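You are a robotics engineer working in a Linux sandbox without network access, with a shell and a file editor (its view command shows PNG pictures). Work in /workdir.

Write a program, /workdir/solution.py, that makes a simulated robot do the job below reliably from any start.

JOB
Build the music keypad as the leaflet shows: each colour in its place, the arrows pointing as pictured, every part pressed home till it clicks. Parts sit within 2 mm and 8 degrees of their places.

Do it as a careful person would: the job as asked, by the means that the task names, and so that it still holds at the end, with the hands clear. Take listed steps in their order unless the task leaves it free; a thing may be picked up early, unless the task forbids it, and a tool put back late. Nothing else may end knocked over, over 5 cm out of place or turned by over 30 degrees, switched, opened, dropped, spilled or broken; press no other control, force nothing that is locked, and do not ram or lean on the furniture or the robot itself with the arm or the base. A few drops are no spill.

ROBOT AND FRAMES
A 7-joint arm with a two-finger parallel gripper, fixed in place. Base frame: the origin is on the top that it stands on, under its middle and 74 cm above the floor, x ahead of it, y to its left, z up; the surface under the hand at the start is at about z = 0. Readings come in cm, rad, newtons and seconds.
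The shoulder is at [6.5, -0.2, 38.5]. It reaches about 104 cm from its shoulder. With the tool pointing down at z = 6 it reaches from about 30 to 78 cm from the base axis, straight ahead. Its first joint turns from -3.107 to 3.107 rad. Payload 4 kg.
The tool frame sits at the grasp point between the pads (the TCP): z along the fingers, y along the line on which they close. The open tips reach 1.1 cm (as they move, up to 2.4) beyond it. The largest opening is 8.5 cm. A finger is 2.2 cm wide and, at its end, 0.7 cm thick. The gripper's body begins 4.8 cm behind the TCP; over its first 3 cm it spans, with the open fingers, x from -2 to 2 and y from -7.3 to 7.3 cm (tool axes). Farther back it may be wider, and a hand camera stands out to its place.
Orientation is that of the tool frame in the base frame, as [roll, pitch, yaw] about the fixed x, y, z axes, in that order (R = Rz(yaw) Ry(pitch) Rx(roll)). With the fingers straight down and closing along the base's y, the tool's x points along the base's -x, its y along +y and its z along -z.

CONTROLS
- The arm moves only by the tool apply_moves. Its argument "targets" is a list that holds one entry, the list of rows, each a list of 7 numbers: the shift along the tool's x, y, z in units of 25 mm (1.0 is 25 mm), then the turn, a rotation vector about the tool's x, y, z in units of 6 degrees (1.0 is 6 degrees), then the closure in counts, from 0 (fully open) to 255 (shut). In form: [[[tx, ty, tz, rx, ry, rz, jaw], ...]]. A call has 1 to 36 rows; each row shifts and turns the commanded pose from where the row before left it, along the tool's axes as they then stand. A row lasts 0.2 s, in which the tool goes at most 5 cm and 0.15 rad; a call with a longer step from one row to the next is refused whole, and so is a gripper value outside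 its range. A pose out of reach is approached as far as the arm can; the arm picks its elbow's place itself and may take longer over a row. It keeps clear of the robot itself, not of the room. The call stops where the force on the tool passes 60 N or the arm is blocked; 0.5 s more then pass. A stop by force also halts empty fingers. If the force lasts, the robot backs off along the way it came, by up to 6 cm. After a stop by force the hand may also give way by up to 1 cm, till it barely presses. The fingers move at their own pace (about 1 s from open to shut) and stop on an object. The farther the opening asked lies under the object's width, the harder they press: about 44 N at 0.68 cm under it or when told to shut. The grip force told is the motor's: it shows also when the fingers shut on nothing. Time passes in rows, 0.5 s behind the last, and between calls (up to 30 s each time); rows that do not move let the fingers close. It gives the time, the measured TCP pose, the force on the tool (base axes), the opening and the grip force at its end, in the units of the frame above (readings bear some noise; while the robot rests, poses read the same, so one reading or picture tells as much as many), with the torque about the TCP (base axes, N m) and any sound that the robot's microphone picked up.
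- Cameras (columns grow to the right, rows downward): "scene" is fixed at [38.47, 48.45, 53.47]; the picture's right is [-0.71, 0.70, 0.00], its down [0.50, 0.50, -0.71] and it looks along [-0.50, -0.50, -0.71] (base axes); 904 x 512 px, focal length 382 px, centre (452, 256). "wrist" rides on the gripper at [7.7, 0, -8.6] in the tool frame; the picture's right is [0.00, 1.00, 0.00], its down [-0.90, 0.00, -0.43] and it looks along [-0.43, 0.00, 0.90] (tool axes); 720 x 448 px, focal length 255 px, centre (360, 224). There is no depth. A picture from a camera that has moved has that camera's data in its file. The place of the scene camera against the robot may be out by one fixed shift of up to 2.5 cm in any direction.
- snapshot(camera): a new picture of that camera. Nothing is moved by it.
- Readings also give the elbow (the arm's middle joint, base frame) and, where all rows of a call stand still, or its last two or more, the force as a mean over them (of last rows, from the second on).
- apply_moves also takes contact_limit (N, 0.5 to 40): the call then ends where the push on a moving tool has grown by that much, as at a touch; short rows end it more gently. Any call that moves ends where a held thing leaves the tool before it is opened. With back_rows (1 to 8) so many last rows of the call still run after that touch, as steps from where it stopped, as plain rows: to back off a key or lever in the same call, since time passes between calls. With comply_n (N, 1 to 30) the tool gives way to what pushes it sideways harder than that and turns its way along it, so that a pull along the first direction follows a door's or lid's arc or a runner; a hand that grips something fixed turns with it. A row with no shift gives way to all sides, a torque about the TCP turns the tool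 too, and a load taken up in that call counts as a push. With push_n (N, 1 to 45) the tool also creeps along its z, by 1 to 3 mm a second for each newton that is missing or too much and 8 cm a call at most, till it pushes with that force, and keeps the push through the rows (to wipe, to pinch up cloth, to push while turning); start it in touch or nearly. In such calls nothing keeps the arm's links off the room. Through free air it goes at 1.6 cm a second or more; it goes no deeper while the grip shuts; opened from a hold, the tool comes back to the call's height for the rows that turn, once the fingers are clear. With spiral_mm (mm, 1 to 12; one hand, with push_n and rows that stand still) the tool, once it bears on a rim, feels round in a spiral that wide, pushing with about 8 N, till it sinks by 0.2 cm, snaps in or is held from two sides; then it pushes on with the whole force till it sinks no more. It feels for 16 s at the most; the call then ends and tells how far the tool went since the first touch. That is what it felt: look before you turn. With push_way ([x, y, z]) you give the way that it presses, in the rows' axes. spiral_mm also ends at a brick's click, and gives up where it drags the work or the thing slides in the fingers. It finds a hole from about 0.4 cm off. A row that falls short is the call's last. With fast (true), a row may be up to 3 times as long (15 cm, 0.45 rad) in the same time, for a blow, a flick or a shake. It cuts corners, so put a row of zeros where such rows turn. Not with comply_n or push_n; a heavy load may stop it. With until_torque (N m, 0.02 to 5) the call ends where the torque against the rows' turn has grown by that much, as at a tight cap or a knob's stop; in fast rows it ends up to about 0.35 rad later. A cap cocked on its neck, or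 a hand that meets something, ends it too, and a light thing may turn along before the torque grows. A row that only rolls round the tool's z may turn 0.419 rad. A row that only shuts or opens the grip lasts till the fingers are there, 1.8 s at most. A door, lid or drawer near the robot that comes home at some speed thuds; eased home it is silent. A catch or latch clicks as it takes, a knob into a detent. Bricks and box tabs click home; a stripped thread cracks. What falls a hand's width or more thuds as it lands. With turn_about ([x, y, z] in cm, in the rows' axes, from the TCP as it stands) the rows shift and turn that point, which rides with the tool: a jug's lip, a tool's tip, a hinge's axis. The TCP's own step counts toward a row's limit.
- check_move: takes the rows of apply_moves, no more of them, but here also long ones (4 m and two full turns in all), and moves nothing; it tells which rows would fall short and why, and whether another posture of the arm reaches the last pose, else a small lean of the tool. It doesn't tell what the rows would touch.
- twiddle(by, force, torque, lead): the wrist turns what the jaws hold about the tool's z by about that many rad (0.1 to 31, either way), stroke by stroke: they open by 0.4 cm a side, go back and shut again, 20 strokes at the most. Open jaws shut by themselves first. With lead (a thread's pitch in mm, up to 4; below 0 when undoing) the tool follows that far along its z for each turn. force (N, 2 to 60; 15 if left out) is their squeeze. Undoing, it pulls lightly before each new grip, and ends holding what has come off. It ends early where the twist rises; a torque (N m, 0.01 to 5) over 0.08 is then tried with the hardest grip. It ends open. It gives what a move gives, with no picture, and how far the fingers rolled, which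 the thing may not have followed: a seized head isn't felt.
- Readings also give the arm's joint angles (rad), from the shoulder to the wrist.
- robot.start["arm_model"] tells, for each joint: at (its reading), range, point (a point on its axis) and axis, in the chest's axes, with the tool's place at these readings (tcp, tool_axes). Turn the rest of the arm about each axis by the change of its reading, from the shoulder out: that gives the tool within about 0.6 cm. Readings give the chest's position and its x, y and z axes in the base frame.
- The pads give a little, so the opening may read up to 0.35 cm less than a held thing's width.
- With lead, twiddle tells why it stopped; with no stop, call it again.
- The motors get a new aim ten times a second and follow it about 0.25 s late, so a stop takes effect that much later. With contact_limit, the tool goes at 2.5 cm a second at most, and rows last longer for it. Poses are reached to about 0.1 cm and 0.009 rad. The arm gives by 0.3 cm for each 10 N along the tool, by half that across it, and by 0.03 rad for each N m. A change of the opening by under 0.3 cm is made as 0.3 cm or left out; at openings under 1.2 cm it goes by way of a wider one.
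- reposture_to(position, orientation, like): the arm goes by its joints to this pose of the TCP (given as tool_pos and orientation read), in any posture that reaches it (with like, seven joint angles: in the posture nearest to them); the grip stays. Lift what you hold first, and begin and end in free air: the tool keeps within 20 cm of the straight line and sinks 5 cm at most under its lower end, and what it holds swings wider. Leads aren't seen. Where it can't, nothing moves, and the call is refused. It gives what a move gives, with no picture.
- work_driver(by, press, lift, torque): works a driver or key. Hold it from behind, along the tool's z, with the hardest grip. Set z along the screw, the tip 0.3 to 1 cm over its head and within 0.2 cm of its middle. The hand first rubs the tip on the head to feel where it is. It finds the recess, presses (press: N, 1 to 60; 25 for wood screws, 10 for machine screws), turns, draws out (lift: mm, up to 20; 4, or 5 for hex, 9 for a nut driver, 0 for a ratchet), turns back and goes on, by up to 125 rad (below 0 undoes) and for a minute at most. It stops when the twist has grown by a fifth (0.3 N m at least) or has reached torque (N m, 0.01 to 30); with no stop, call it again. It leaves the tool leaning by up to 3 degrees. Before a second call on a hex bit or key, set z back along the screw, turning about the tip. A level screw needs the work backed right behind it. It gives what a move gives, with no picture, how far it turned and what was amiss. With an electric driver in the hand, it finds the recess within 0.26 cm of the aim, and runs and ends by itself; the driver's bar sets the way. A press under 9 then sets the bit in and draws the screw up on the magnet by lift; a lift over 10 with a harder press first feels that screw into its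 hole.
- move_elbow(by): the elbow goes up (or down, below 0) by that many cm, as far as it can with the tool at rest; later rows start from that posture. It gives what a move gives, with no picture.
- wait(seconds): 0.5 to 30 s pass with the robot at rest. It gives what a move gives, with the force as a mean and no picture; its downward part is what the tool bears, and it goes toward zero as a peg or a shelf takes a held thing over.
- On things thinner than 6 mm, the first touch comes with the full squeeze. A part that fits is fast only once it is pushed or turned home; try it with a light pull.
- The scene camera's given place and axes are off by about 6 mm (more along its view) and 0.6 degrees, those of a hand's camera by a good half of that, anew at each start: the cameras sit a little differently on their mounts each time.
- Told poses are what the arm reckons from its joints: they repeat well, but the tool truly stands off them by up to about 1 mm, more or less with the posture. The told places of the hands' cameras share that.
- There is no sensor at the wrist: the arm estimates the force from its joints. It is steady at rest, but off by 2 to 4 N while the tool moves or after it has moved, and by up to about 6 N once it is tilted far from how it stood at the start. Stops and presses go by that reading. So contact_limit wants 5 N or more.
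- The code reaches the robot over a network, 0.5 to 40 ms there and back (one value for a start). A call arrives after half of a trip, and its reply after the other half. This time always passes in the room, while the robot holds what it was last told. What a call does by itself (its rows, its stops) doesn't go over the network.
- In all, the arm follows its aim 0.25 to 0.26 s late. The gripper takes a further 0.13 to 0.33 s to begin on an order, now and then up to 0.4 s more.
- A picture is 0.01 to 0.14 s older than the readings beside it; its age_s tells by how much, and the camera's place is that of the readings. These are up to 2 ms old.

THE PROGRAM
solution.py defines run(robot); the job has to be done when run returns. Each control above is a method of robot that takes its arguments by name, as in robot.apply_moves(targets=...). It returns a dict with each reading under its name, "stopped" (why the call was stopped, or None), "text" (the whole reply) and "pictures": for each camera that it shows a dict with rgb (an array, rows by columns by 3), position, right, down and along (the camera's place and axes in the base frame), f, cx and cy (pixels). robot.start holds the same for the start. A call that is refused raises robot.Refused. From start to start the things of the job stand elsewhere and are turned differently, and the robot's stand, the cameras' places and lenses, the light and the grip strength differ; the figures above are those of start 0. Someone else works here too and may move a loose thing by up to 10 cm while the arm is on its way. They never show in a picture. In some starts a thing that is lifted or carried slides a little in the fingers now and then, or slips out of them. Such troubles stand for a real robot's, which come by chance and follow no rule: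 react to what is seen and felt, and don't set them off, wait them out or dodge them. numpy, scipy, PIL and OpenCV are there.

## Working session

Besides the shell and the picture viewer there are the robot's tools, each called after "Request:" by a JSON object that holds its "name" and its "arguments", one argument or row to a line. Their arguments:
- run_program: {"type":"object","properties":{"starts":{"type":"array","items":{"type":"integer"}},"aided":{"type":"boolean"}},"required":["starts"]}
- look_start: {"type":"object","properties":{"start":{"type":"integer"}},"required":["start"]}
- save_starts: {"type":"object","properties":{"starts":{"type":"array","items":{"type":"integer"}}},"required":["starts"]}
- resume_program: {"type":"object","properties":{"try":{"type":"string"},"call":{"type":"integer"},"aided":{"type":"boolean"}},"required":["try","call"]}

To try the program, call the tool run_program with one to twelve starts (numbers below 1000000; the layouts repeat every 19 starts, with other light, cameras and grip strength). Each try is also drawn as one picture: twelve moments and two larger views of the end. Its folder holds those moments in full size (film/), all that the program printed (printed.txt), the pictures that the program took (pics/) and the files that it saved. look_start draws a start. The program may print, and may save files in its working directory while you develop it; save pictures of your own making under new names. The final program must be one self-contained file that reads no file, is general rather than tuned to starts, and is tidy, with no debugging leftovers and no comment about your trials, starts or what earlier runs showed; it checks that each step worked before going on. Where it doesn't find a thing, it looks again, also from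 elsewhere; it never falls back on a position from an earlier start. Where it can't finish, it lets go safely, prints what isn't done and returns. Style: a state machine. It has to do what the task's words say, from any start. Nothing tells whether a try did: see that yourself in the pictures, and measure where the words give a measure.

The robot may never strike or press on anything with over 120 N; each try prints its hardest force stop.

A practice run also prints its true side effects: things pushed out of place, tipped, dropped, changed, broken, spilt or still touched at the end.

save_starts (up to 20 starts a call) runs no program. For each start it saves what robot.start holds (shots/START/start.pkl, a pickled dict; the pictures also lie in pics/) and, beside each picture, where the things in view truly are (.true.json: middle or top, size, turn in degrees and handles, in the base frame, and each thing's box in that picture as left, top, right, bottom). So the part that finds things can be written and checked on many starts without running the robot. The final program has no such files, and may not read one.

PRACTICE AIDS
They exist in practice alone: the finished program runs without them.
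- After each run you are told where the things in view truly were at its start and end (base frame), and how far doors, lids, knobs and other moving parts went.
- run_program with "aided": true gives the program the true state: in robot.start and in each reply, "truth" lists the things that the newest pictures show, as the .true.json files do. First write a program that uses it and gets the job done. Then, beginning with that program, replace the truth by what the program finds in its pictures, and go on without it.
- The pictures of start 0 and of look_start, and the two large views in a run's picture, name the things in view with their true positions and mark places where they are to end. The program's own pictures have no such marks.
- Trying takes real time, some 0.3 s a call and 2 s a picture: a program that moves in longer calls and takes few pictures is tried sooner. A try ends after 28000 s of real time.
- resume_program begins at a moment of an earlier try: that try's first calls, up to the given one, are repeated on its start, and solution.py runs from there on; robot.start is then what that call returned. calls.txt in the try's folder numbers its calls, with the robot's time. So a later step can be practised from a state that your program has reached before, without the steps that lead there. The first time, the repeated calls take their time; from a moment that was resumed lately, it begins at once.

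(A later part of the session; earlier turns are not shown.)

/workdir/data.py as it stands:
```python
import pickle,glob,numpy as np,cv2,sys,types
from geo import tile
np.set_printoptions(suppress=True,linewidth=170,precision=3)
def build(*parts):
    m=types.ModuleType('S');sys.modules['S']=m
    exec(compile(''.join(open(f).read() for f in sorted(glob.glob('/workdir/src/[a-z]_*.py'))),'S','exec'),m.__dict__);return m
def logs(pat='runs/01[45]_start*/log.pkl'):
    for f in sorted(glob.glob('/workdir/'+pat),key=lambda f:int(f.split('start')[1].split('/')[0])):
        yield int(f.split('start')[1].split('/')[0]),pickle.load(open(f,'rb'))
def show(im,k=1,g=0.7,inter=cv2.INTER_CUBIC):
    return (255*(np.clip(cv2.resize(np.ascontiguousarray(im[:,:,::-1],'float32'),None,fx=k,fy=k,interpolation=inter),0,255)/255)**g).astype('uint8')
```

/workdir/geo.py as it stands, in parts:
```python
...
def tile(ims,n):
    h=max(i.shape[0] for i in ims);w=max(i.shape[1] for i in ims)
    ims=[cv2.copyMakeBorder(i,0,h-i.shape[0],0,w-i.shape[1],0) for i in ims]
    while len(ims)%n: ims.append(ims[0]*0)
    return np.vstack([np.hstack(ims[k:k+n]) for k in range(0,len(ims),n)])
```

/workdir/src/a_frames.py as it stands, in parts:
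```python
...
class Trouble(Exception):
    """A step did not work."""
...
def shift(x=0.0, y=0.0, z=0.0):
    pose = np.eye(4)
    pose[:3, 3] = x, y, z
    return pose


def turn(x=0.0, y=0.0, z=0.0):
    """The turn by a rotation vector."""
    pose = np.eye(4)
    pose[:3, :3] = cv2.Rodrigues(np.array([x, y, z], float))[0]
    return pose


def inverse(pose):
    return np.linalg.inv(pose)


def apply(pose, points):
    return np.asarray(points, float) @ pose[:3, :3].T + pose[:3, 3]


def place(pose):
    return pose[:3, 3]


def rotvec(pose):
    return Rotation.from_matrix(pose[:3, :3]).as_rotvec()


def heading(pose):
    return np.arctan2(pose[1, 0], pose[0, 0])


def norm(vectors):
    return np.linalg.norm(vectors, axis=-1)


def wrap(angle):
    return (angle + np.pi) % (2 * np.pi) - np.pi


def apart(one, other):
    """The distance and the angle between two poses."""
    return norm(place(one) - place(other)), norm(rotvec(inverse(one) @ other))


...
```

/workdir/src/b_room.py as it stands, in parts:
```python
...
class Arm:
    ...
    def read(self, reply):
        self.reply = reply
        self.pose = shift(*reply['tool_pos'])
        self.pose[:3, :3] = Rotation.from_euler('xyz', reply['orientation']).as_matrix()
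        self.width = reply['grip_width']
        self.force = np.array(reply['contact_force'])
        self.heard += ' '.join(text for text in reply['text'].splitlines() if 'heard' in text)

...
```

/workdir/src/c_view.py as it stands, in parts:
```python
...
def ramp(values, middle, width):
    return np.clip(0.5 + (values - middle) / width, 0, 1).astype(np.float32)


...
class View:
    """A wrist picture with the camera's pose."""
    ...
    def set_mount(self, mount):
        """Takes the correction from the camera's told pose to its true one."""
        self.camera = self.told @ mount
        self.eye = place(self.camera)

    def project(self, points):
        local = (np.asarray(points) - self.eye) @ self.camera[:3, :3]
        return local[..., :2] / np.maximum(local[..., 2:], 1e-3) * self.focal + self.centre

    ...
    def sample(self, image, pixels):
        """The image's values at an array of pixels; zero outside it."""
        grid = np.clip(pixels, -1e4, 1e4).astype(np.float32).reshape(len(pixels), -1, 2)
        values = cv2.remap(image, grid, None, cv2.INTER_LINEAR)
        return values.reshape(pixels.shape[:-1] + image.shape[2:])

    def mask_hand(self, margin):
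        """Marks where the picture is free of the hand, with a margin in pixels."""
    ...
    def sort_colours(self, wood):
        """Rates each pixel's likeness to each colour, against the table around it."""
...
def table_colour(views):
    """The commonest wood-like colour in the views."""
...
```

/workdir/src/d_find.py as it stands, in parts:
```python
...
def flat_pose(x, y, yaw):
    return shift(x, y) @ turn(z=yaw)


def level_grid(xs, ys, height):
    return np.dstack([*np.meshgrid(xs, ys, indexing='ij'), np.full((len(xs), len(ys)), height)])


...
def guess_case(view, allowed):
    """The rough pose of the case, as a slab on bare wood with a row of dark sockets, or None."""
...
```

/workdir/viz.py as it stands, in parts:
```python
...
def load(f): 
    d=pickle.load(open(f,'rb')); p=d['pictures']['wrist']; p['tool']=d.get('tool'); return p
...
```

View /workdir/v/a.png

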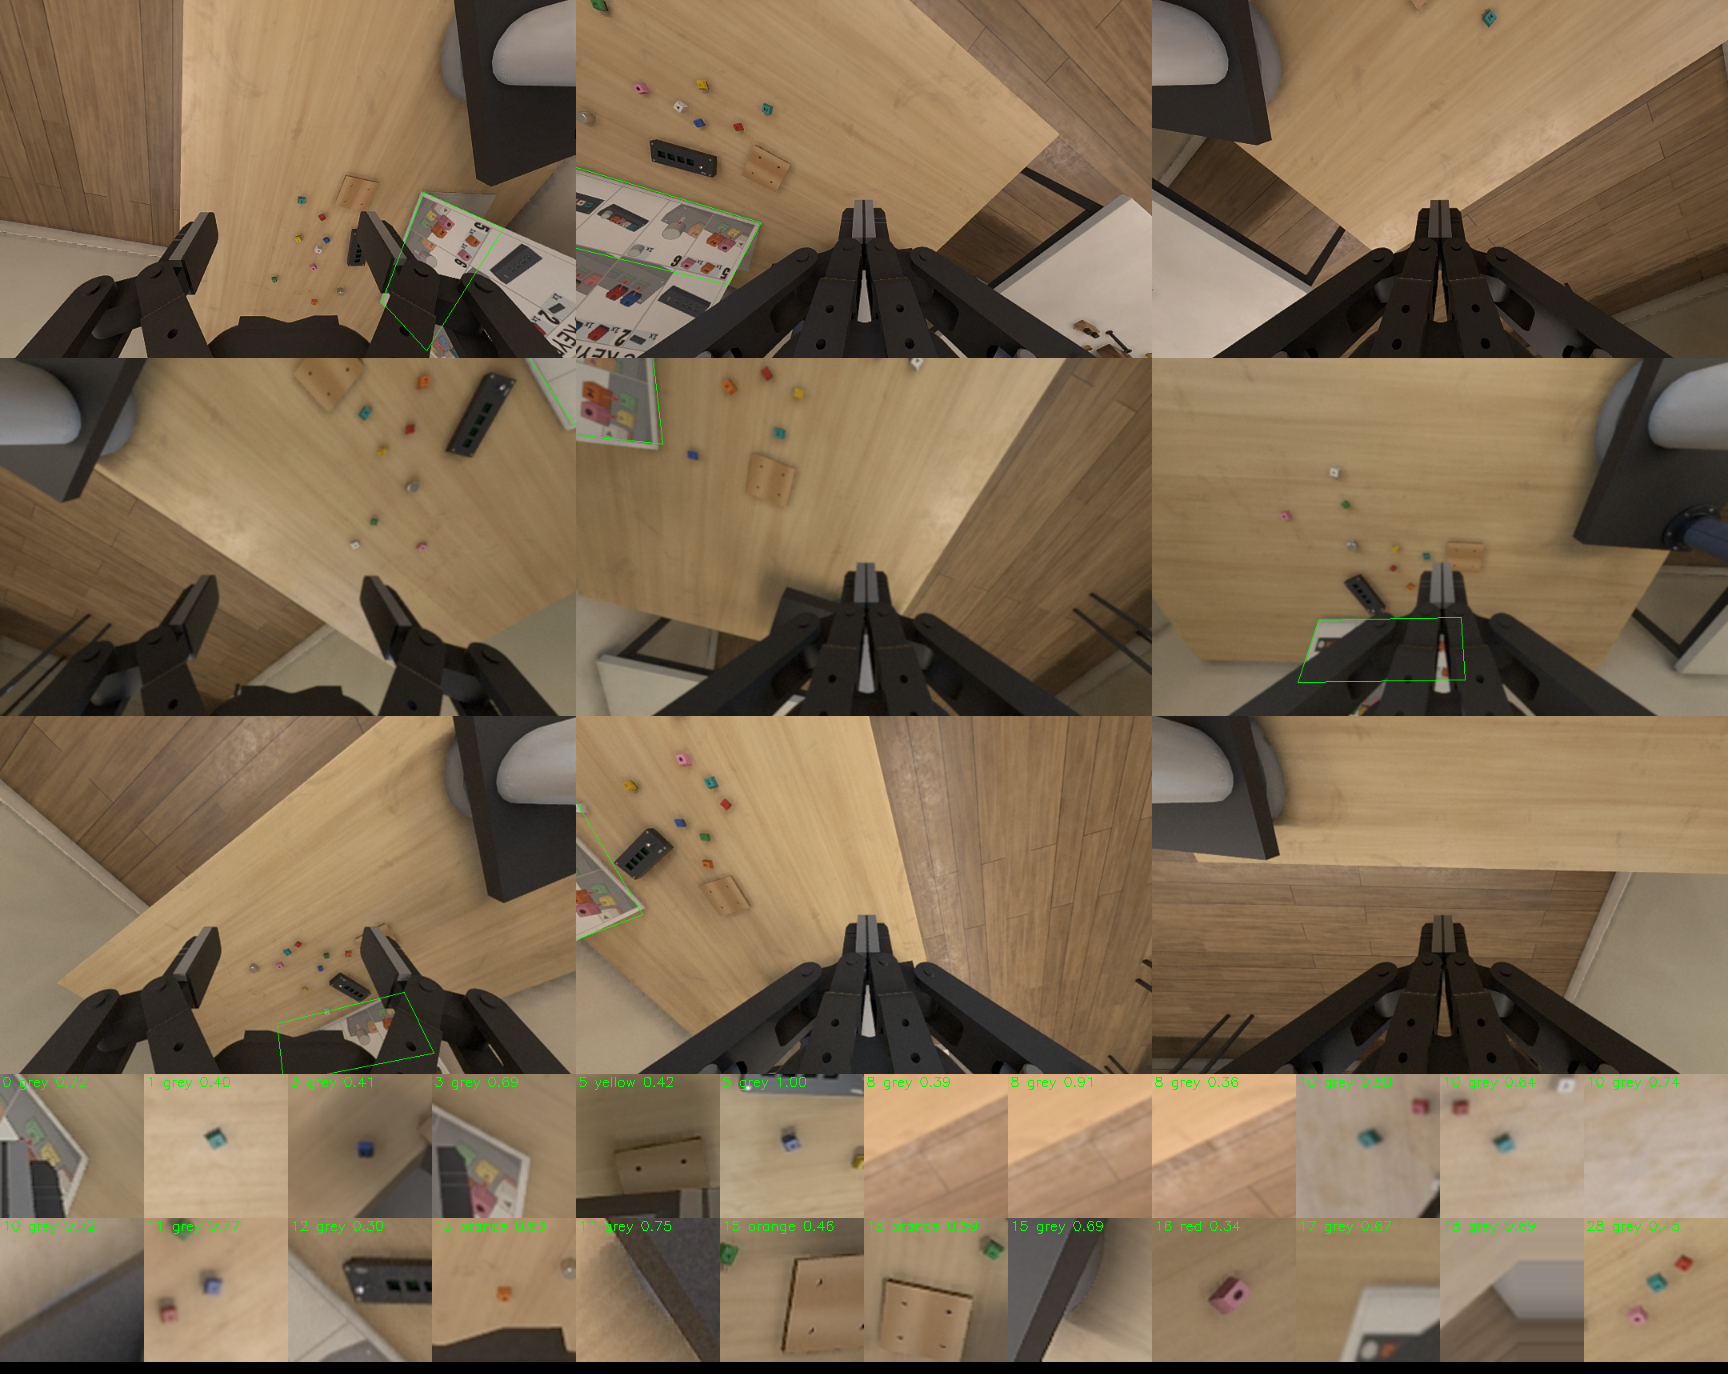

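```bash
cd /workdir; cat > src/e_shape.py <<'E'


# ------------------------------------------------------------------- shapes and how they fit

UP = np.array([0.0, 0.0, 1.0])
AROUND = np.arange(20) * np.pi / 10
CIRCLE = np.c_[np.cos(AROUND), np.sin(AROUND)]
SQUARE = np.array([(1.0, -1), (1, 1), (-1, 1), (-1, -1)])


def ring(outline, size, height, at=(0, 0)):
    return np.c_[outline * size + at, np.full(len(outline), height)]


def unit(vectors):
    return vectors / np.maximum(norm(vectors), 1e-9)[..., None]


class Shape:
    """Convex solids stacked along z, with points along the edges that a camera can see."""

    def __init__(self, spacing):
        self.spacing = spacing
        self.solids, self.hulls = [], []
        self.edges = np.zeros((0, 5, 3))    # point, direction, two normals, (crease, outline, group)

    def add_edge(self, start, end, normals, crease, outline=1.0, group=0):
        count = max(1, round(norm(end - start) / self.spacing))
        for t in (np.arange(count) + 1) / (count + 1):
            row = [start + t * (end - start), unit(end - start), *normals, (crease, outline, group)]
            self.edges = np.r_[self.edges, [row]]

    def add_mark(self, corners, group, facing=UP):
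        """A flat outline on a face."""
        for start, end in zip(corners, np.roll(corners, -1, 0)):
            self.add_edge(start, end, (facing, facing), 1.0, group=group)

    def add_solid(self, low, high, paint=('', ''), foot=1.0, top=1.0, group=0):
        """A solid between two rings; paint tells the colours of its sides and its top."""
        after = np.roll(np.arange(len(low)), -1)
        sides = unit(np.cross(low[after] - low, high - low))
        for one, other in enumerate(after):
            self.add_edge(low[one], low[other], (sides[one], -UP), 0.4 * foot, foot, group)
            self.add_edge(high[one], high[other], (sides[one], UP), 0.4 * top, top, group)
            if high[0, 2] - low[0, 2] > 0.3:
                self.add_edge(low[other], high[other], sides[[one, other]], 0.0, 1.0, group)
        normals = np.vstack([sides, -UP, UP])
        self.hulls.append((normals, (normals * np.vstack([low, low[0], high[0]])).sum(1)))
        self.solids.append((low, high, paint))

    def covers(self, points, eye, margin):
        """Which of the points (in the shape's own frame) it hides from the eye."""
        hidden, way = np.zeros(len(points), bool), unit(eye - points)
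        for normals, offsets in self.hulls:
            slope = way @ normals.T
            cut = (offsets + margin - points @ normals.T) / np.where(abs(slope) < 1e-9, 1e-9, slope)
            enter, leave = np.where(slope < 0, cut, 0).max(1), np.where(slope >= 0, cut, 99).min(1)
            hidden |= leave > np.maximum(enter, 0)
        return hidden

    def visible(self, pose, view, others=()):
        """The edge points that the view shows, with their weights."""
        eye = apply(inverse(pose), view.eye)
        points = self.edges[:, 0]
        facing = (self.edges[:, 2:4] * (eye - points)[:, None]).sum(-1) > 0
        weight = np.choose(facing.sum(1), [0, self.edges[:, 4, 1], self.edges[:, 4, 0]])
        weight = weight * ~self.covers(points, eye, -0.02)
        for shape, there in others:
            into = inverse(there) @ pose
            weight = weight * ~shape.covers(apply(into, points), apply(into, eye), 0.08)
        weight = weight * (view.sample(view.free, view.project(apply(pose, points))) > 0.9)
        return self.edges[weight > 0], weight[weight > 0]

    def draw(self, pose, view, corner, size, values):
        """The shape as the view would show it, each paint by its value."""
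        image = np.full((size, size), values['around'], np.float32)
        eye = apply(inverse(pose), view.eye)

        def fill(points, paint):
            pixels = ((view.project(apply(pose, points)) - corner) * 16).round().astype(np.int32)
            cv2.fillConvexPoly(image, cv2.convexHull(pixels), values.get(paint, 0), shift=4)

        def depth(solid):
            return -abs(eye[2] - np.clip(eye[2], solid[0][0, 2], solid[1][0, 2]))

        for low, high, (side, top) in sorted(self.solids, key=depth):
            fill(np.vstack([low, high]), side)
            if eye[2] > high[0, 2]:
                fill(high, top)
        return image


def case_shape():
    shape = Shape(0.4)
    shape.add_solid(ring(SQUARE, CASE_HALF, 0), ring(SQUARE, CASE_HALF, CASE_TOP), foot=0.5)
    shape.add_solid(ring(CIRCLE[::2], 0.3, CASE_TOP, (SHAFT, 0)),
                    ring(CIRCLE[::2], 0.3, SHAFT_TOP - 0.1, (SHAFT, 0)), foot=0.0, group=1)
    for at in SQUARE * (5.7, 1.9):
        shape.add_mark(ring(CIRCLE[::2], 0.18, CASE_TOP + 0.02, at), 2)
    for x in SOCKETS:
        shape.add_mark(ring(SQUARE, 0.71, CASE_TOP, (x, 0)), 1)
    return shape


def switch_shape():
    shape = Shape(0.22)
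    shape.add_solid(ring(CIRCLE[::2], 0.2, 0), ring(CIRCLE[::2], 0.2, 0.3), ('dark', 'dark'), 0.0, 0.0)
    shape.add_solid(ring(SQUARE, 0.695, 0.3), ring(SQUARE, 0.695, 0.8), ('dark', 'dark'), 0.3, 0.0)
    shape.add_solid(ring(SQUARE, 0.78, 0.8), ring(SQUARE, 0.78, 0.9), ('own', 'own'))
    shape.add_solid(ring(SQUARE, 0.72, 0.9), ring(SQUARE, 0.56, 1.45), ('own', 'own'), 0.0)
    shape.add_solid(ring(SQUARE, 0.2, 1.45), ring(SQUARE, 0.2, 1.8), ('own', 'own'), 0.0, 0.3)
    return shape


def cap_shape(side):
    shape = Shape(0.22)
    shape.add_solid(ring(SQUARE, 0.9, 0), ring(SQUARE, 0.7, 1.05), (side, 'own'))
    return shape


def knob_shape():
    shape = Shape(0.3)
    shape.add_solid(ring(CIRCLE, 1.1, 0), ring(CIRCLE, 1.1, 1.6), ('', 'own'), 0.5)
    return shape


CASE = case_shape()


def edge_profiles(view, pose, edges, reach):
    """How fast the colour changes across each edge point, up to reach pixels to either side."""
    pixels = view.project(apply(pose, edges[:, 0]))
    along = unit(view.project(apply(pose, edges[:, 0] + 0.01 * edges[:, 1])) - pixels)
    across = along[:, ::-1] * (-1, 1)
    offsets = np.arange(-reach - 2, reach + 2.01, 0.25)
    lines = pixels[:, None] + offsets[:, None] * across[:, None]
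    colours = np.mean([view.sample(view.rgb, lines + k * along[:, None]) for k in (-0.8, 0, 0.8)], axis=0)
    change = norm(ndimage.gaussian_filter1d(np.sqrt(colours + 8) * 20, 2.0, axis=1, order=1)) * 4
    return pixels, across, offsets[7:-7], change[:, 7:-7]


def find_edges(view, pose, edges, reach):
    """Where the picture has an edge near each point: pixels, normals, and how clear it is."""
    pixels, across, offsets, change = edge_profiles(view, pose, edges, reach)
    peaks = (change[:, 1:-1] >= change[:, :-2]) & (change[:, 1:-1] >= change[:, 2:])
    merit = peaks * np.sqrt(change[:, 1:-1]) * np.exp(-0.5 * (offsets[1:-1] / reach) ** 2)
    best, rows = merit.argmax(1) + 1, np.arange(len(edges))
    before, peak, after = (change[rows, best + k] for k in (-1, 0, 1))
    found = merit.max(1) > 0
    offset = offsets[best] + 0.125 * (before - after) / np.minimum(before - 2 * peak + after, -1e-6)
    return pixels + across * (offset * found)[:, None], across, found * ramp(peak, 9, 12)


def nudged(pose, change, pivot):
    """The pose shifted, and turned about a point of its own, along the axes of the room."""
    centre = apply(pose, pivot)
    return shift(*centre + change[:3]) @ turn(*change[3:]) @ shift(*-centre) @ pose


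def match_edges(shape, pose, view, reach, others):
    edges, weight = shape.visible(pose, view, others)
    if len(edges) < 8:
        raise Trouble('too little is in sight')
    pixels, across, clear = find_edges(view, pose, edges, reach)
    return edges, pixels, across, weight, clear


def misses(view, pose, match):
    edges, pixels, across, _, _ = match
    return ((view.project(apply(pose, edges[:, 0])) - pixels) * across).sum(1)


def support(shape, pose, view, others=()):
    """For each group of the shape's edges in sight, the share that the picture bears out."""
    match = match_edges(shape, pose, view, 1.5, others)
    edges, _, _, weight, clear = match
    met = clear * np.exp(-0.5 * (misses(view, pose, match) / 0.7) ** 2)
    groups = edges[:, 4, 2]
    return [np.average(met, weights=weight * (groups == group)) for group in np.unique(groups)
            if (groups == group).sum() >= 8]


def fit(shape, pose, views, slack, reaches, others=(), axes=np.eye(3)):
    """Moves the pose till the shape's edges lie on those of the views.

    Slack tells how far it may be off: along and about the three axes.
    """
    pivot, slack = shape.edges[:, 0].mean(0), np.array(slack)
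    loose = slack > 0

    def moved(values):
        change = np.zeros(6)
        change[loose] = values * slack[loose]
        return nudged(pose, (change.reshape(2, 3) @ axes.T).ravel(), pivot)

    def residuals(values):
        there = moved(values)
        gaps = [misses(view, there, match) * match[3] * match[4] for view, match in zip(views, matches)]
        return np.concatenate([softened(gap, reach) for gap in gaps] + [values])

    values = np.zeros(loose.sum())
    for reach in reaches:
        matches = [match_edges(shape, moved(values), view, reach, others) for view in views]
        values = least_squares(residuals, values, method='lm', xtol=1e-4, ftol=1e-4).x
    return moved(values)


def softened(gaps, reach):
    """Residuals in which outliers count for little."""
    scale = max(0.35, reach / 4)
    return np.sign(gaps) * scale * np.sqrt(np.log1p((gaps / scale) ** 2))


FLAT = (3, 3, 0, 0, 0, 0.5)


def fit_case(pose, view, others=(), reaches=(4, 2.5, 1.5, 1.5)):
    """The case's pose near the given one, and the support of its worst group of edges."""
    pose = fit(CASE, pose, [view], (3, 3, 0.1, 0, 0, 0.5), reaches, others)
    return pose, min(support(CASE, pose, view, others))


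def orient_case(guess, view, others=()):
    """Of the two ways round in which the case may lie, the one that its sockets show."""
    trials = []
    for pose in (guess, guess @ turn(z=np.pi)):
        pose = fit(CASE, pose, [view], (3, 3, 0.3, 0, 0, 0.5), (8, 5, 3, 2, 1.5), others)
        light = view.sample(view.light, view.project(apply(pose, [(x, 0, CASE_TOP) for x in (-4.1, 4.1)])))
        shares = support(CASE, pose, view, others)
        trials.append((np.mean(shares), min(shares), pose))
    orient_case.t = [(round(float(a), 2), round(float(b), 2)) for a, b, _ in trials]
    return max(trials, key=lambda trial: trial[0])[:0:-1]


def calibrate(views, poses):
    """The camera's true place on the hand and the case's pose, from views of it from all round."""
    slack = np.r_[[0.4] * 3, [0.008] * 3, 3, 3, 0.5]
    start = shift(*np.mean([place(pose)[:2] for pose in poses], axis=0)) @ turn(z=heading(poses[0]))

    def solved(values):
        change = values * slack
        mount = shift(*change[:3]) @ turn(*change[3:6])
        for view in views:
            view.set_mount(mount)
        return mount, start @ flat_pose(*change[6:])

    def residuals(values):
        case = solved(values)[1]
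        gaps = [misses(view, case, match) * match[3] * match[4] for view, match in zip(views, matches)]
        return np.concatenate([softened(gap, reach) for gap in gaps] + [values])

    values = np.zeros(9)
    for reach in (12, 2, 1.5, 1.5):
        matches = [match_edges(CASE, pose, view, min(reach, 2), ()) for view, pose in zip(views, poses)]
        values = least_squares(residuals, values, method='lm', xtol=1e-4, ftol=1e-4).x
        mount, case = solved(values)
        poses = [fit_case(case, view, reaches=(2, 1.5))[0] for view in views]
    return mount, case, [apart(case, pose)[0] for pose in poses]
E
cat >> data.py <<'E'
def overlay(S,v,shape,pose,k=4,pad=8,others=()):
    e,w=shape.visible(pose,v,others);u=v.project(S.apply(pose,e[:,0]))
    lo=np.maximum(np.floor(u.min(0)-pad).astype(int),0);hi=np.ceil(u.max(0)+pad).astype(int)
    im=show(v.rgb[lo[1]:hi[1],lo[0]:hi[0]],k).copy()
    for p,ww in zip((u-lo+0.5)*k-0.5,w): cv2.circle(im,(int(round(p[0])),int(round(p[1]))),1,(0,255,0) if ww>0.6 else (255,255,0),-1)
    return im
def label(im,t):
    cv2.putText(im,t,(2,11),0,.42,(0,0,0),3);cv2.putText(im,t,(2,11),0,.42,(255,255,255));return im
def views(S,L,tag,wood=None,mount=None,margin=12):
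    es=[e for e in L if e['tag']==tag];vs=[S.View(e['pic'],e['width']) for e in es]
    for v in vs:
        if mount is not None: v.set_mount(mount)
        v.mask_hand(margin)
    if wood is None: wood=S.table_colour(vs)
    for v in vs: v.sort_colours(wood)
    return es,vs,wood
E
cat > t4.py <<'E'
from data import *
import time
S=build();ims=[];M={}
for s,L in logs():
    _,_,w=views(S,L,'survey');es,vs,_=views(S,L,'case',w)
    if not vs: continue
    ps=[];o=[];t=time.time()
    for e,v in zip(es,vs):
        c=e['truth']['keypad case'];g=S.guess_case(v,lambda p:S.norm(p[:2]-c['centre'][:2])<12)
        if g is None: o.append(None);continue
        p,q=S.orient_case(g,v);ps.append((v,p));o.append((S.orient_case.t,int(np.degrees(S.wrap(S.heading(p)-np.radians(c['yaw']))))))
    print(s,[(max(x[0]),min(x[0])[0],x[1]) if x else None for x in o])
    m,case,d=S.calibrate(*zip(*ps));M[s]=m
    print('   ',S.place(m),S.rotvec(m),'err',case[:2,3]-c['centre'][:2],np.round(d,2),round(time.time()-t,1))
    if s in(0,3,17): ims+=[overlay(S,v,S.CASE,S.fit_case(case,v)[0],2.5) for v in vs[::2]]
pickle.dump(M,open('mounts.pkl','wb'))
cv2.imwrite('v/a.png',tile(ims,3))
E
python3 t4.py
```

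```text
0 [((0.96, 0.92), 0.72, 0), None, ((0.92, 0.89), 0.73, 0), ((0.86, 0.85), 0.67, 0), ((0.94, 0.9), 0.71, 0), ((0.96, 0.93), 0.75, 0)]
    [ 0.051  0.133 -0.294] [-0.002 -0.005  0.001] err [-0.036  0.036] [0.01 0.03 0.   0.02 0.02] 2.0
1 [((0.88, 0.83), 0.69, 0), None, ((0.9, 0.88), 0.71, 0), ((0.91, 0.86), 0.73, 0), ((0.89, 0.8), 0.68, 0), ((0.89, 0.85), 0.73, 0)]
    [-0.178  0.155 -0.202] [0.006 0.007 0.003] err [-0.055 -0.028] [0.   0.02 0.01 0.01 0.01] 2.2
2 [((0.79, 0.68), 0.63, 0), None, ((0.78, 0.74), 0.61, 0), ((0.78, 0.64), 0.59, 0), ((0.77, 0.65), 0.57, 0), ((0.78, 0.71), 0.63, 0)]
    [ 0.613 -0.037 -0.003] [0.005 0.001 0.002] err [ 0.036 -0.027] [0.03 0.02 0.02 0.01 0.05] 2.9
3 [((0.89, 0.83), 0.67, 0), None, ((0.89, 0.82), 0.69, 0), None, ((0.84, 0.74), 0.62, 0), ((0.86, 0.75), 0.67, 0)]
    [ 0.047  0.042 -0.155] [-0.004  0.003 -0.002] err [-0.     0.006] [0.01 0.02 0.02 0.04] 2.3
4 [((0.92, 0.91), 0.71, 0), None, ((0.92, 0.85), 0.71, 0), ((0.94, 0.9), 0.76, 0), ((0.92, 0.9), 0.71, 0), ((0.95, 0.91), 0.74, 0)]
    [ 0.041 -0.09  -0.173] [-0.005 -0.013  0.002] err [-0.095 -0.008] [0.02 0.03 0.03 0.05 0.01] 2.8
5 [((0.91, 0.89), 0.69, 0), None, ((0.95, 0.93), 0.73, 0), ((0.9, 0.87), 0.69, 0), ((0.9, 0.87), 0.68, 0), ((0.95, 0.93), 0.75, 0)]
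    [-0.154  0.23  -0.113] [-0.005 -0.    -0.006] err [-0.057 -0.034] [0.02 0.03 0.01 0.01 0.03] 2.7
6 [((0.9, 0.85), 0.68, 0), ((0.88, 0.82), 0.69, 0), ((0.94, 0.91), 0.73, 0), ((0.92, 0.88), 0.72, 0), ((0.89, 0.87), 0.7, 0), ((0.93, 0.91), 0.73, 0)]
    [-0.211  0.14   0.306] [0.001 0.002 0.006] err [ 0.003 -0.056] [0.01 0.06 0.01 0.01 0.01 0.03] 2.6
7 [((0.92, 0.9), 0.72, 0), None, ((0.96, 0.96), 0.77, 0), ((0.93, 0.91), 0.75, 0), ((0.91, 0.88), 0.71, 0), ((0.92, 0.86), 0.76, 0)]
    [ 0.067 -0.249  0.077] [-0.005  0.     0.007] err [ 0.055 -0.001] [0.01 0.   0.01 0.01 0.01] 3.2
8 [((0.87, 0.81), 0.67, 0), None, ((0.9, 0.88), 0.69, 0), ((0.87, 0.86), 0.7, 0), ((0.8, 0.77), 0.63, 0), ((0.91, 0.9), 0.73, 0)]
    [0.404 0.363 0.402] [-0.003  0.006 -0.001] err [ 0.014 -0.025] [0.02 0.05 0.01 0.   0.01] 3.5
10 [((0.75, 0.68), 0.6, 0), ((0.74, 0.72), 0.59, 0), ((0.81, 0.77), 0.66, 0), ((0.81, 0.76), 0.63, 0), ((0.76, 0.68), 0.57, 0), ((0.83, 0.77), 0.68, 0)]
    [0.14  0.046 0.041] [-0.004 -0.002  0.002] err [0.017 0.106] [0.01 0.03 0.02 0.01 0.01 0.03] 3.2
11 [((0.82, 0.72), 0.66, 0), None, ((0.85, 0.8), 0.71, 0), ((0.9, 0.79), 0.73, 0), ((0.84, 0.74), 0.66, 0), ((0.82, 0.8), 0.68, 0)]
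    [ 0.302  0.005 -0.026] [ 0.007 -0.007  0.001] err [0.084 0.052] [0.02 0.02 0.02 0.03 0.05] 2.0
12 [((0.88, 0.83), 0.69, 0), ((0.8, 0.63), 0.64, 0), ((0.9, 0.88), 0.73, 0), ((0.93, 0.86), 0.75, 0), ((0.84, 0.79), 0.69, 0), ((0.84, 0.76), 0.7, 0)]
    [ 0.317  0.383 -0.395] [ 0.007  0.001 -0.002] err [-0.004 -0.017] [0.03 0.01 0.03 0.   0.   0.02] 2.1
13 [((0.93, 0.91), 0.71, 0), None, ((0.93, 0.88), 0.73, 0), ((0.95, 0.92), 0.74, 0), ((0.89, 0.88), 0.68, 0), ((0.91, 0.88), 0.73, 0)]
    [ 0.138  0.057 -0.318] [-0.003  0.007 -0.003] err [-0.029 -0.034] [0.02 0.02 0.01 0.02 0.05] 3.2
14 [((0.93, 0.92), 0.73, 0), None, ((0.92, 0.87), 0.73, 0), ((0.92, 0.86), 0.75, 0), ((0.9, 0.9), 0.72, 0), ((0.95, 0.91), 0.78, 0)]
    [ 0.185  0.126 -0.08 ] [ 0.003  0.001 -0.001] err [0.004 0.034] [0.04 0.03 0.02 0.01 0.04] 3.2
15 [((0.94, 0.92), 0.72, 0), None, ((0.96, 0.95), 0.75, 0), ((0.91, 0.84), 0.68, 0), ((0.93, 0.89), 0.73, 0), ((0.97, 0.96), 0.76, 0)]
    [0.031 0.007 0.306] [-0.007 -0.003 -0.008] err [-0.048 -0.01 ] [0.01 0.02 0.01 0.02 0.01] 3.1
16 [((0.92, 0.89), 0.7, 0), None, ((0.96, 0.93), 0.75, 0), ((0.96, 0.93), 0.78, 0), ((0.91, 0.89), 0.72, 0), ((0.93, 0.9), 0.75, 0)]
    [ 0.445 -0.033  0.038] [-0.    -0.006 -0.004] err [-0.015  0.091] [0.01 0.03 0.05 0.01 0.03] 2.9
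17 [((0.68, 0.49), 0.59, 0), None, ((0.69, 0.61), 0.61, 0), ((0.75, 0.65), 0.6, 0), ((0.72, 0.63), 0.58, 0), ((0.77, 0.63), 0.69, 0)]
    [-0.104 -0.198 -0.156] [-0.     0.005  0.001] err [0.023 0.132] [0.05 0.07 0.   0.03 0.06] 3.1
18 [((0.84, 0.76), 0.63, 0), None, ((0.87, 0.82), 0.69, 0), ((0.88, 0.79), 0.67, 0), ((0.82, 0.76), 0.64, 0), ((0.88, 0.82), 0.71, 0)]
    [0.27  0.017 0.007] [ 0.002 -0.002  0.006] err [-0.03   0.077] [0.01 0.04 0.01 0.01 0.04] 3.0
28 [((0.9, 0.86), 0.69, 0), ((0.88, 0.81), 0.72, 0), ((0.9, 0.89), 0.71, 0), ((0.92, 0.83), 0.69, 0), ((0.87, 0.83), 0.66, 0), ((0.9, 0.87), 0.73, 0)]
    [-0.109  0.125 -0.302] [-0.002  0.005 -0.   ] err [-0.089  0.045] [0.03 0.02 0.01 0.01 0.04 0.03] 3.1
```

View /workdir/v/a.png

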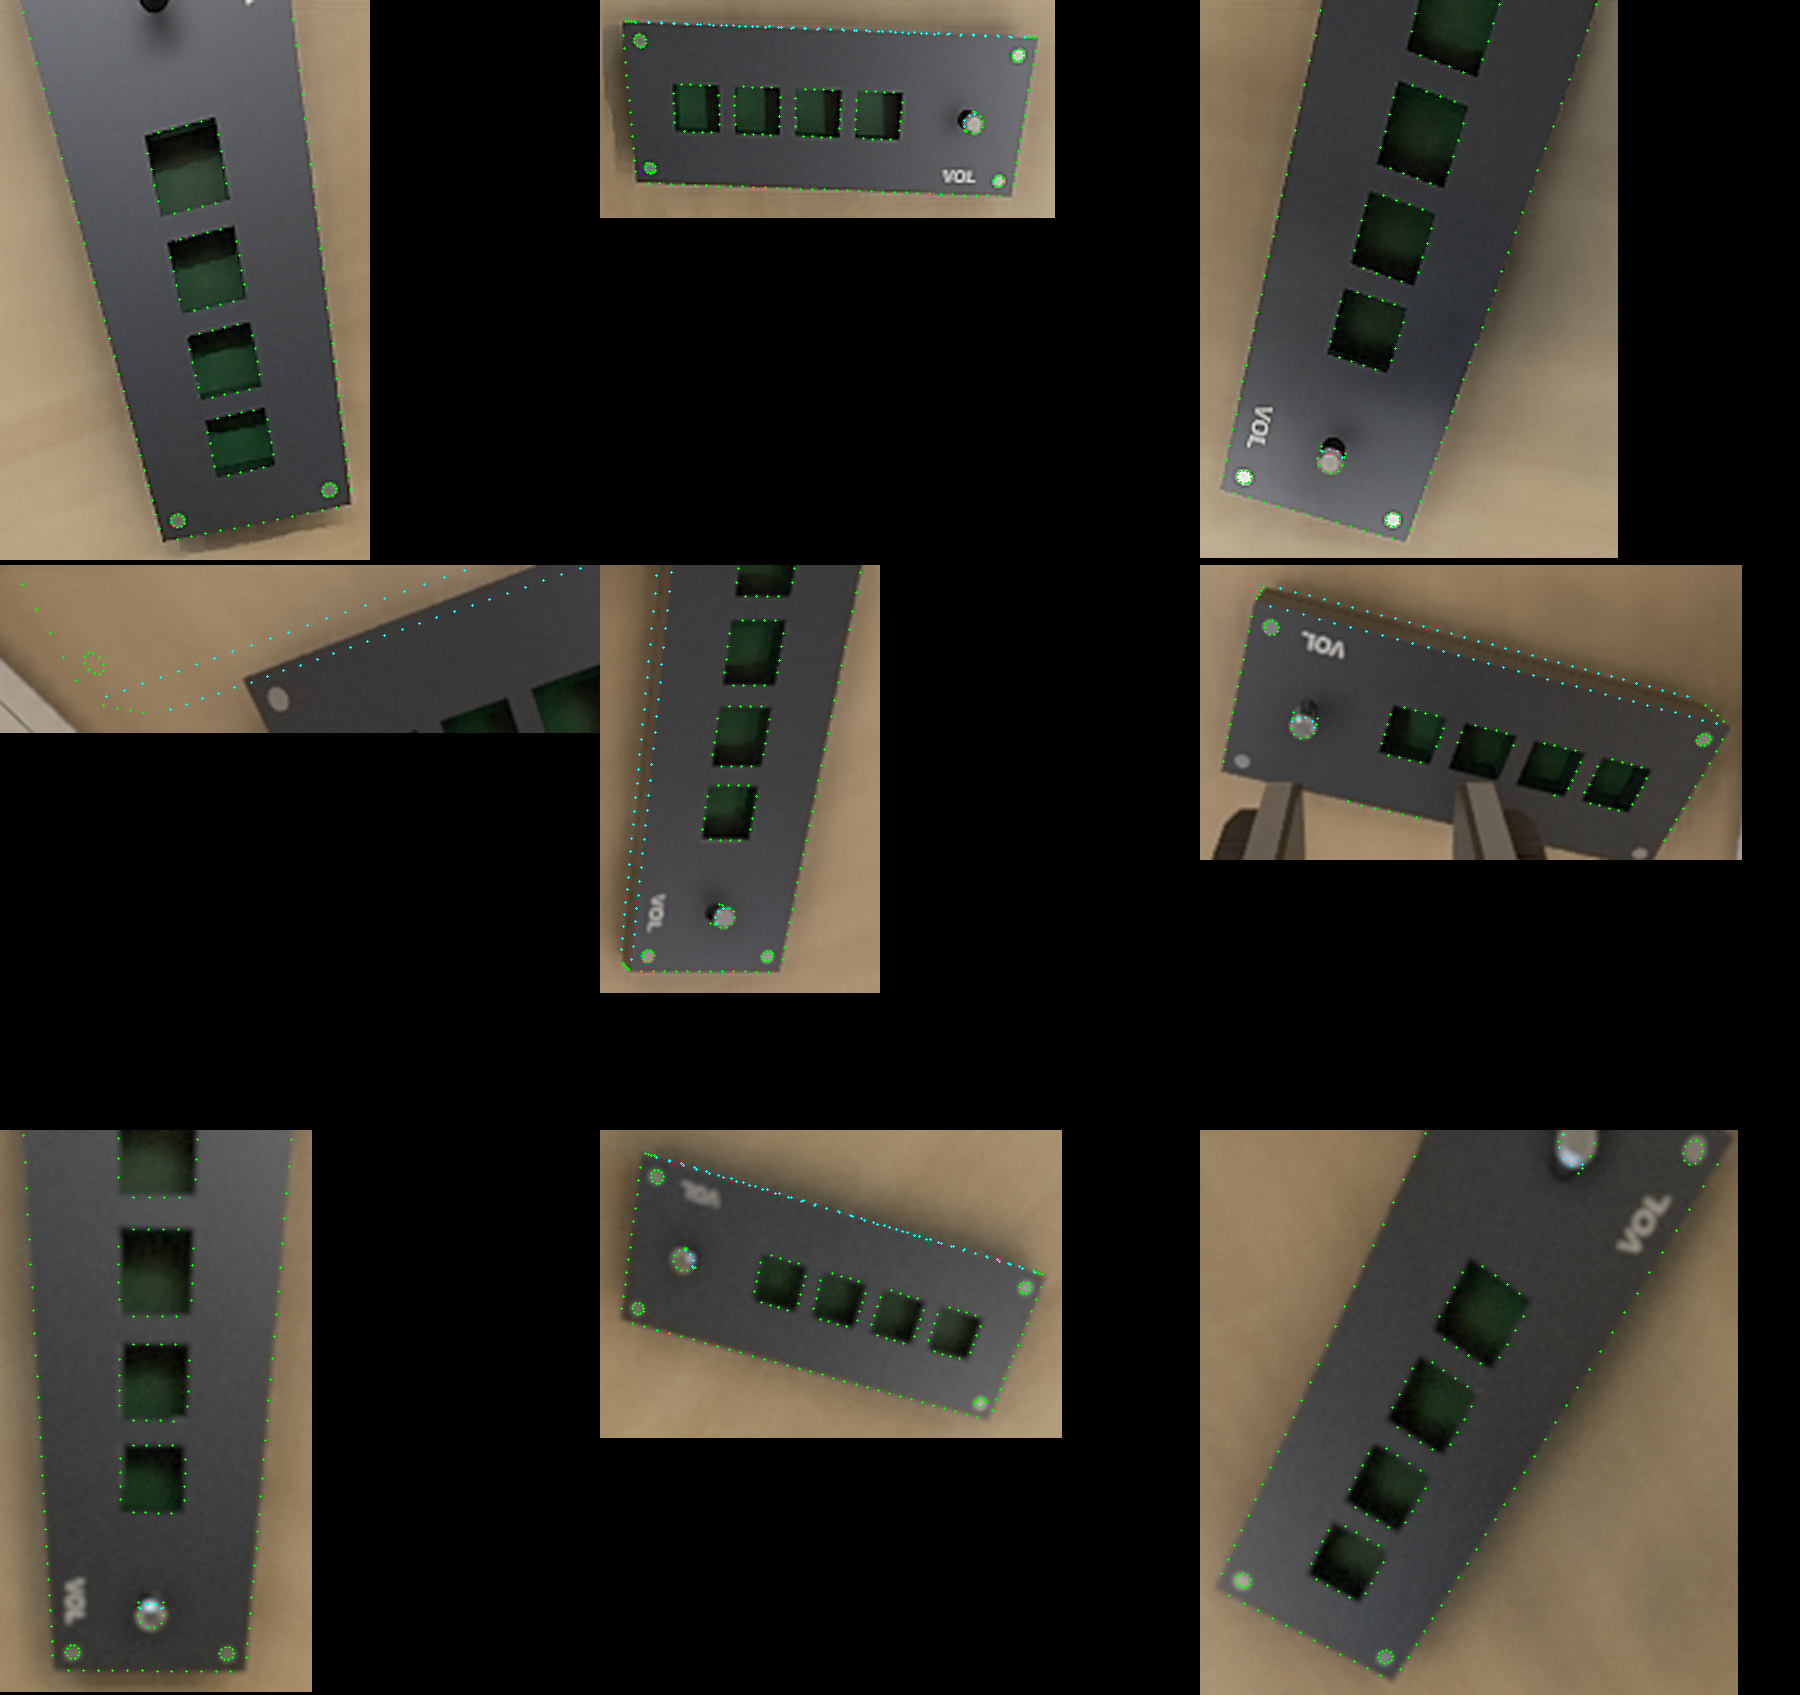

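```bash
cd /workdir; python3 - <<'E'
import re
s=open('src/e_shape.py').read()
s=s.replace("def add_solid(self, low, high, paint=('', ''), foot=1.0, top=1.0, group=0):","def add_solid(self, low, high, paint=('', ''), foot=1.0, top=1.0, crease=0.4, group=0):")
s=s.replace("(sides[one], -UP), 0.4 * foot, foot, group)","(sides[one], -UP), crease * foot, foot, group)").replace("(sides[one], UP), 0.4 * top, top, group)","(sides[one], UP), crease * top, top, group)")
s=s.replace("ring(SQUARE, CASE_HALF, CASE_TOP), foot=0.5)","ring(SQUARE, CASE_HALF, CASE_TOP), foot=0.0, crease=0.8)")
s=s.replace("ramp(peak, 9, 12)","ramp(peak, 6, 7)")
open('src/e_shape.py','w').write(s)
E
cat > t5.py <<'E'
from data import *
S=build();M=pickle.load(open('mounts.pkl','rb'));I={};ims={}
SH={'switch':S.switch_shape(),'cap':S.cap_shape('own'),'knob':S.knob_shape()};R={}
for s,L in logs():
    if s not in M: continue
    _,_,w=views(S,L,'survey');es,vs,_=views(S,L,'part',w,M[s],4)
    for k in range(0,len(es)-1,2):
        n=es[k]['name'];t=es[k+1]['truth'][n];sh=SH[n.split()[-1]]
        if t['tilt']>5: continue
        p=S.flat_pose(*t['centre'][:2],np.radians(t['yaw']))
        try: q=S.fit(sh,p,vs[k:k+2],(1,1,1,0,0,.3),(4,2.5,1.5,1.2))
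        except S.Trouble: print(s,n,'trouble');continue
        d=S.inverse(vs[k+1].tool)[:3,:3]@(q[:3,3]-p[:3,3])
        R.setdefault(n,[]).append([*d,np.degrees(S.wrap(S.heading(q)-S.heading(p))),*[S.support(sh,q,v)[0] for v in vs[k:k+2]]])
        if 'cap' in n:
            g=S.level_grid(np.arange(-.8,.81,.02),np.arange(-.8,.81,.02),1.05).transpose(1,0,2)
            I.setdefault(n,[]).append(vs[k].sample(vs[k].rgb,vs[k].project(S.apply(q,g))))
        if s in(0,17): ims.setdefault(s,[]).append([overlay(S,v,sh,q,4.5,4) for v in vs[k:k+2]])
for n,r in R.items(): print(n.ljust(18),np.median(r,0),np.std(r,0),np.min(r,0)[-2:])
a=tile([ims[s][i][j] for s in ims for j in(0,1) for i in range(9)],9)
b=np.hstack([show(np.median(x,0),4) for x in I.values()])
cv2.imwrite('v/a.png',tile([a,b],1)[:len(a)+len(b)]);pickle.dump({n:np.median(x,0) for n,x in I.items()},open('icons.pkl','wb'))
E
python3 t5.py
```

```text
blue key switch    [-0.008  0.03   0.04  -0.296  0.794  0.775] [0.04  0.048 0.044 0.421 0.07  0.032] [0.629 0.731]
green key switch   [ 0.003  0.017  0.001 -0.005  0.778  0.762] [0.036 0.046 0.039 0.472 0.08  0.051] [0.61  0.675]
orange key cap     [ 0.021  0.011 -0.002  0.032  0.802  0.896] [0.058 0.047 0.07  0.429 0.099 0.062] [0.502 0.687]
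pink key cap       [-0.042  0.038 -0.022  0.041  0.78   0.813] [0.057 0.051 0.166 0.573 0.206 0.101] [0.096 0.545]
red key switch     [ 0.031  0.031  0.001 -0.156  0.829  0.785] [0.049 0.029 0.035 0.403 0.093 0.049] [0.472 0.672]
teal key cap       [-0.024  0.02   0.011 -0.116  0.806  0.902] [0.035 0.04  0.049 0.6   0.119 0.091] [0.477 0.661]
volume knob        [0.015 0.037 0.032 0.148 0.903 0.719] [0.052 0.048 0.057 3.388 0.08  0.057] [0.692 0.586]
white key cap      [-0.014  0.017 -0.044  0.129  0.925  0.715] [0.044 0.044 0.116 0.334 0.128 0.122] [0.543 0.458]
yellow key switch  [-0.02   0.024  0.024 -0.187  0.717  0.745] [0.038 0.042 0.048 0.604 0.095 0.054] [0.475 0.666]
```

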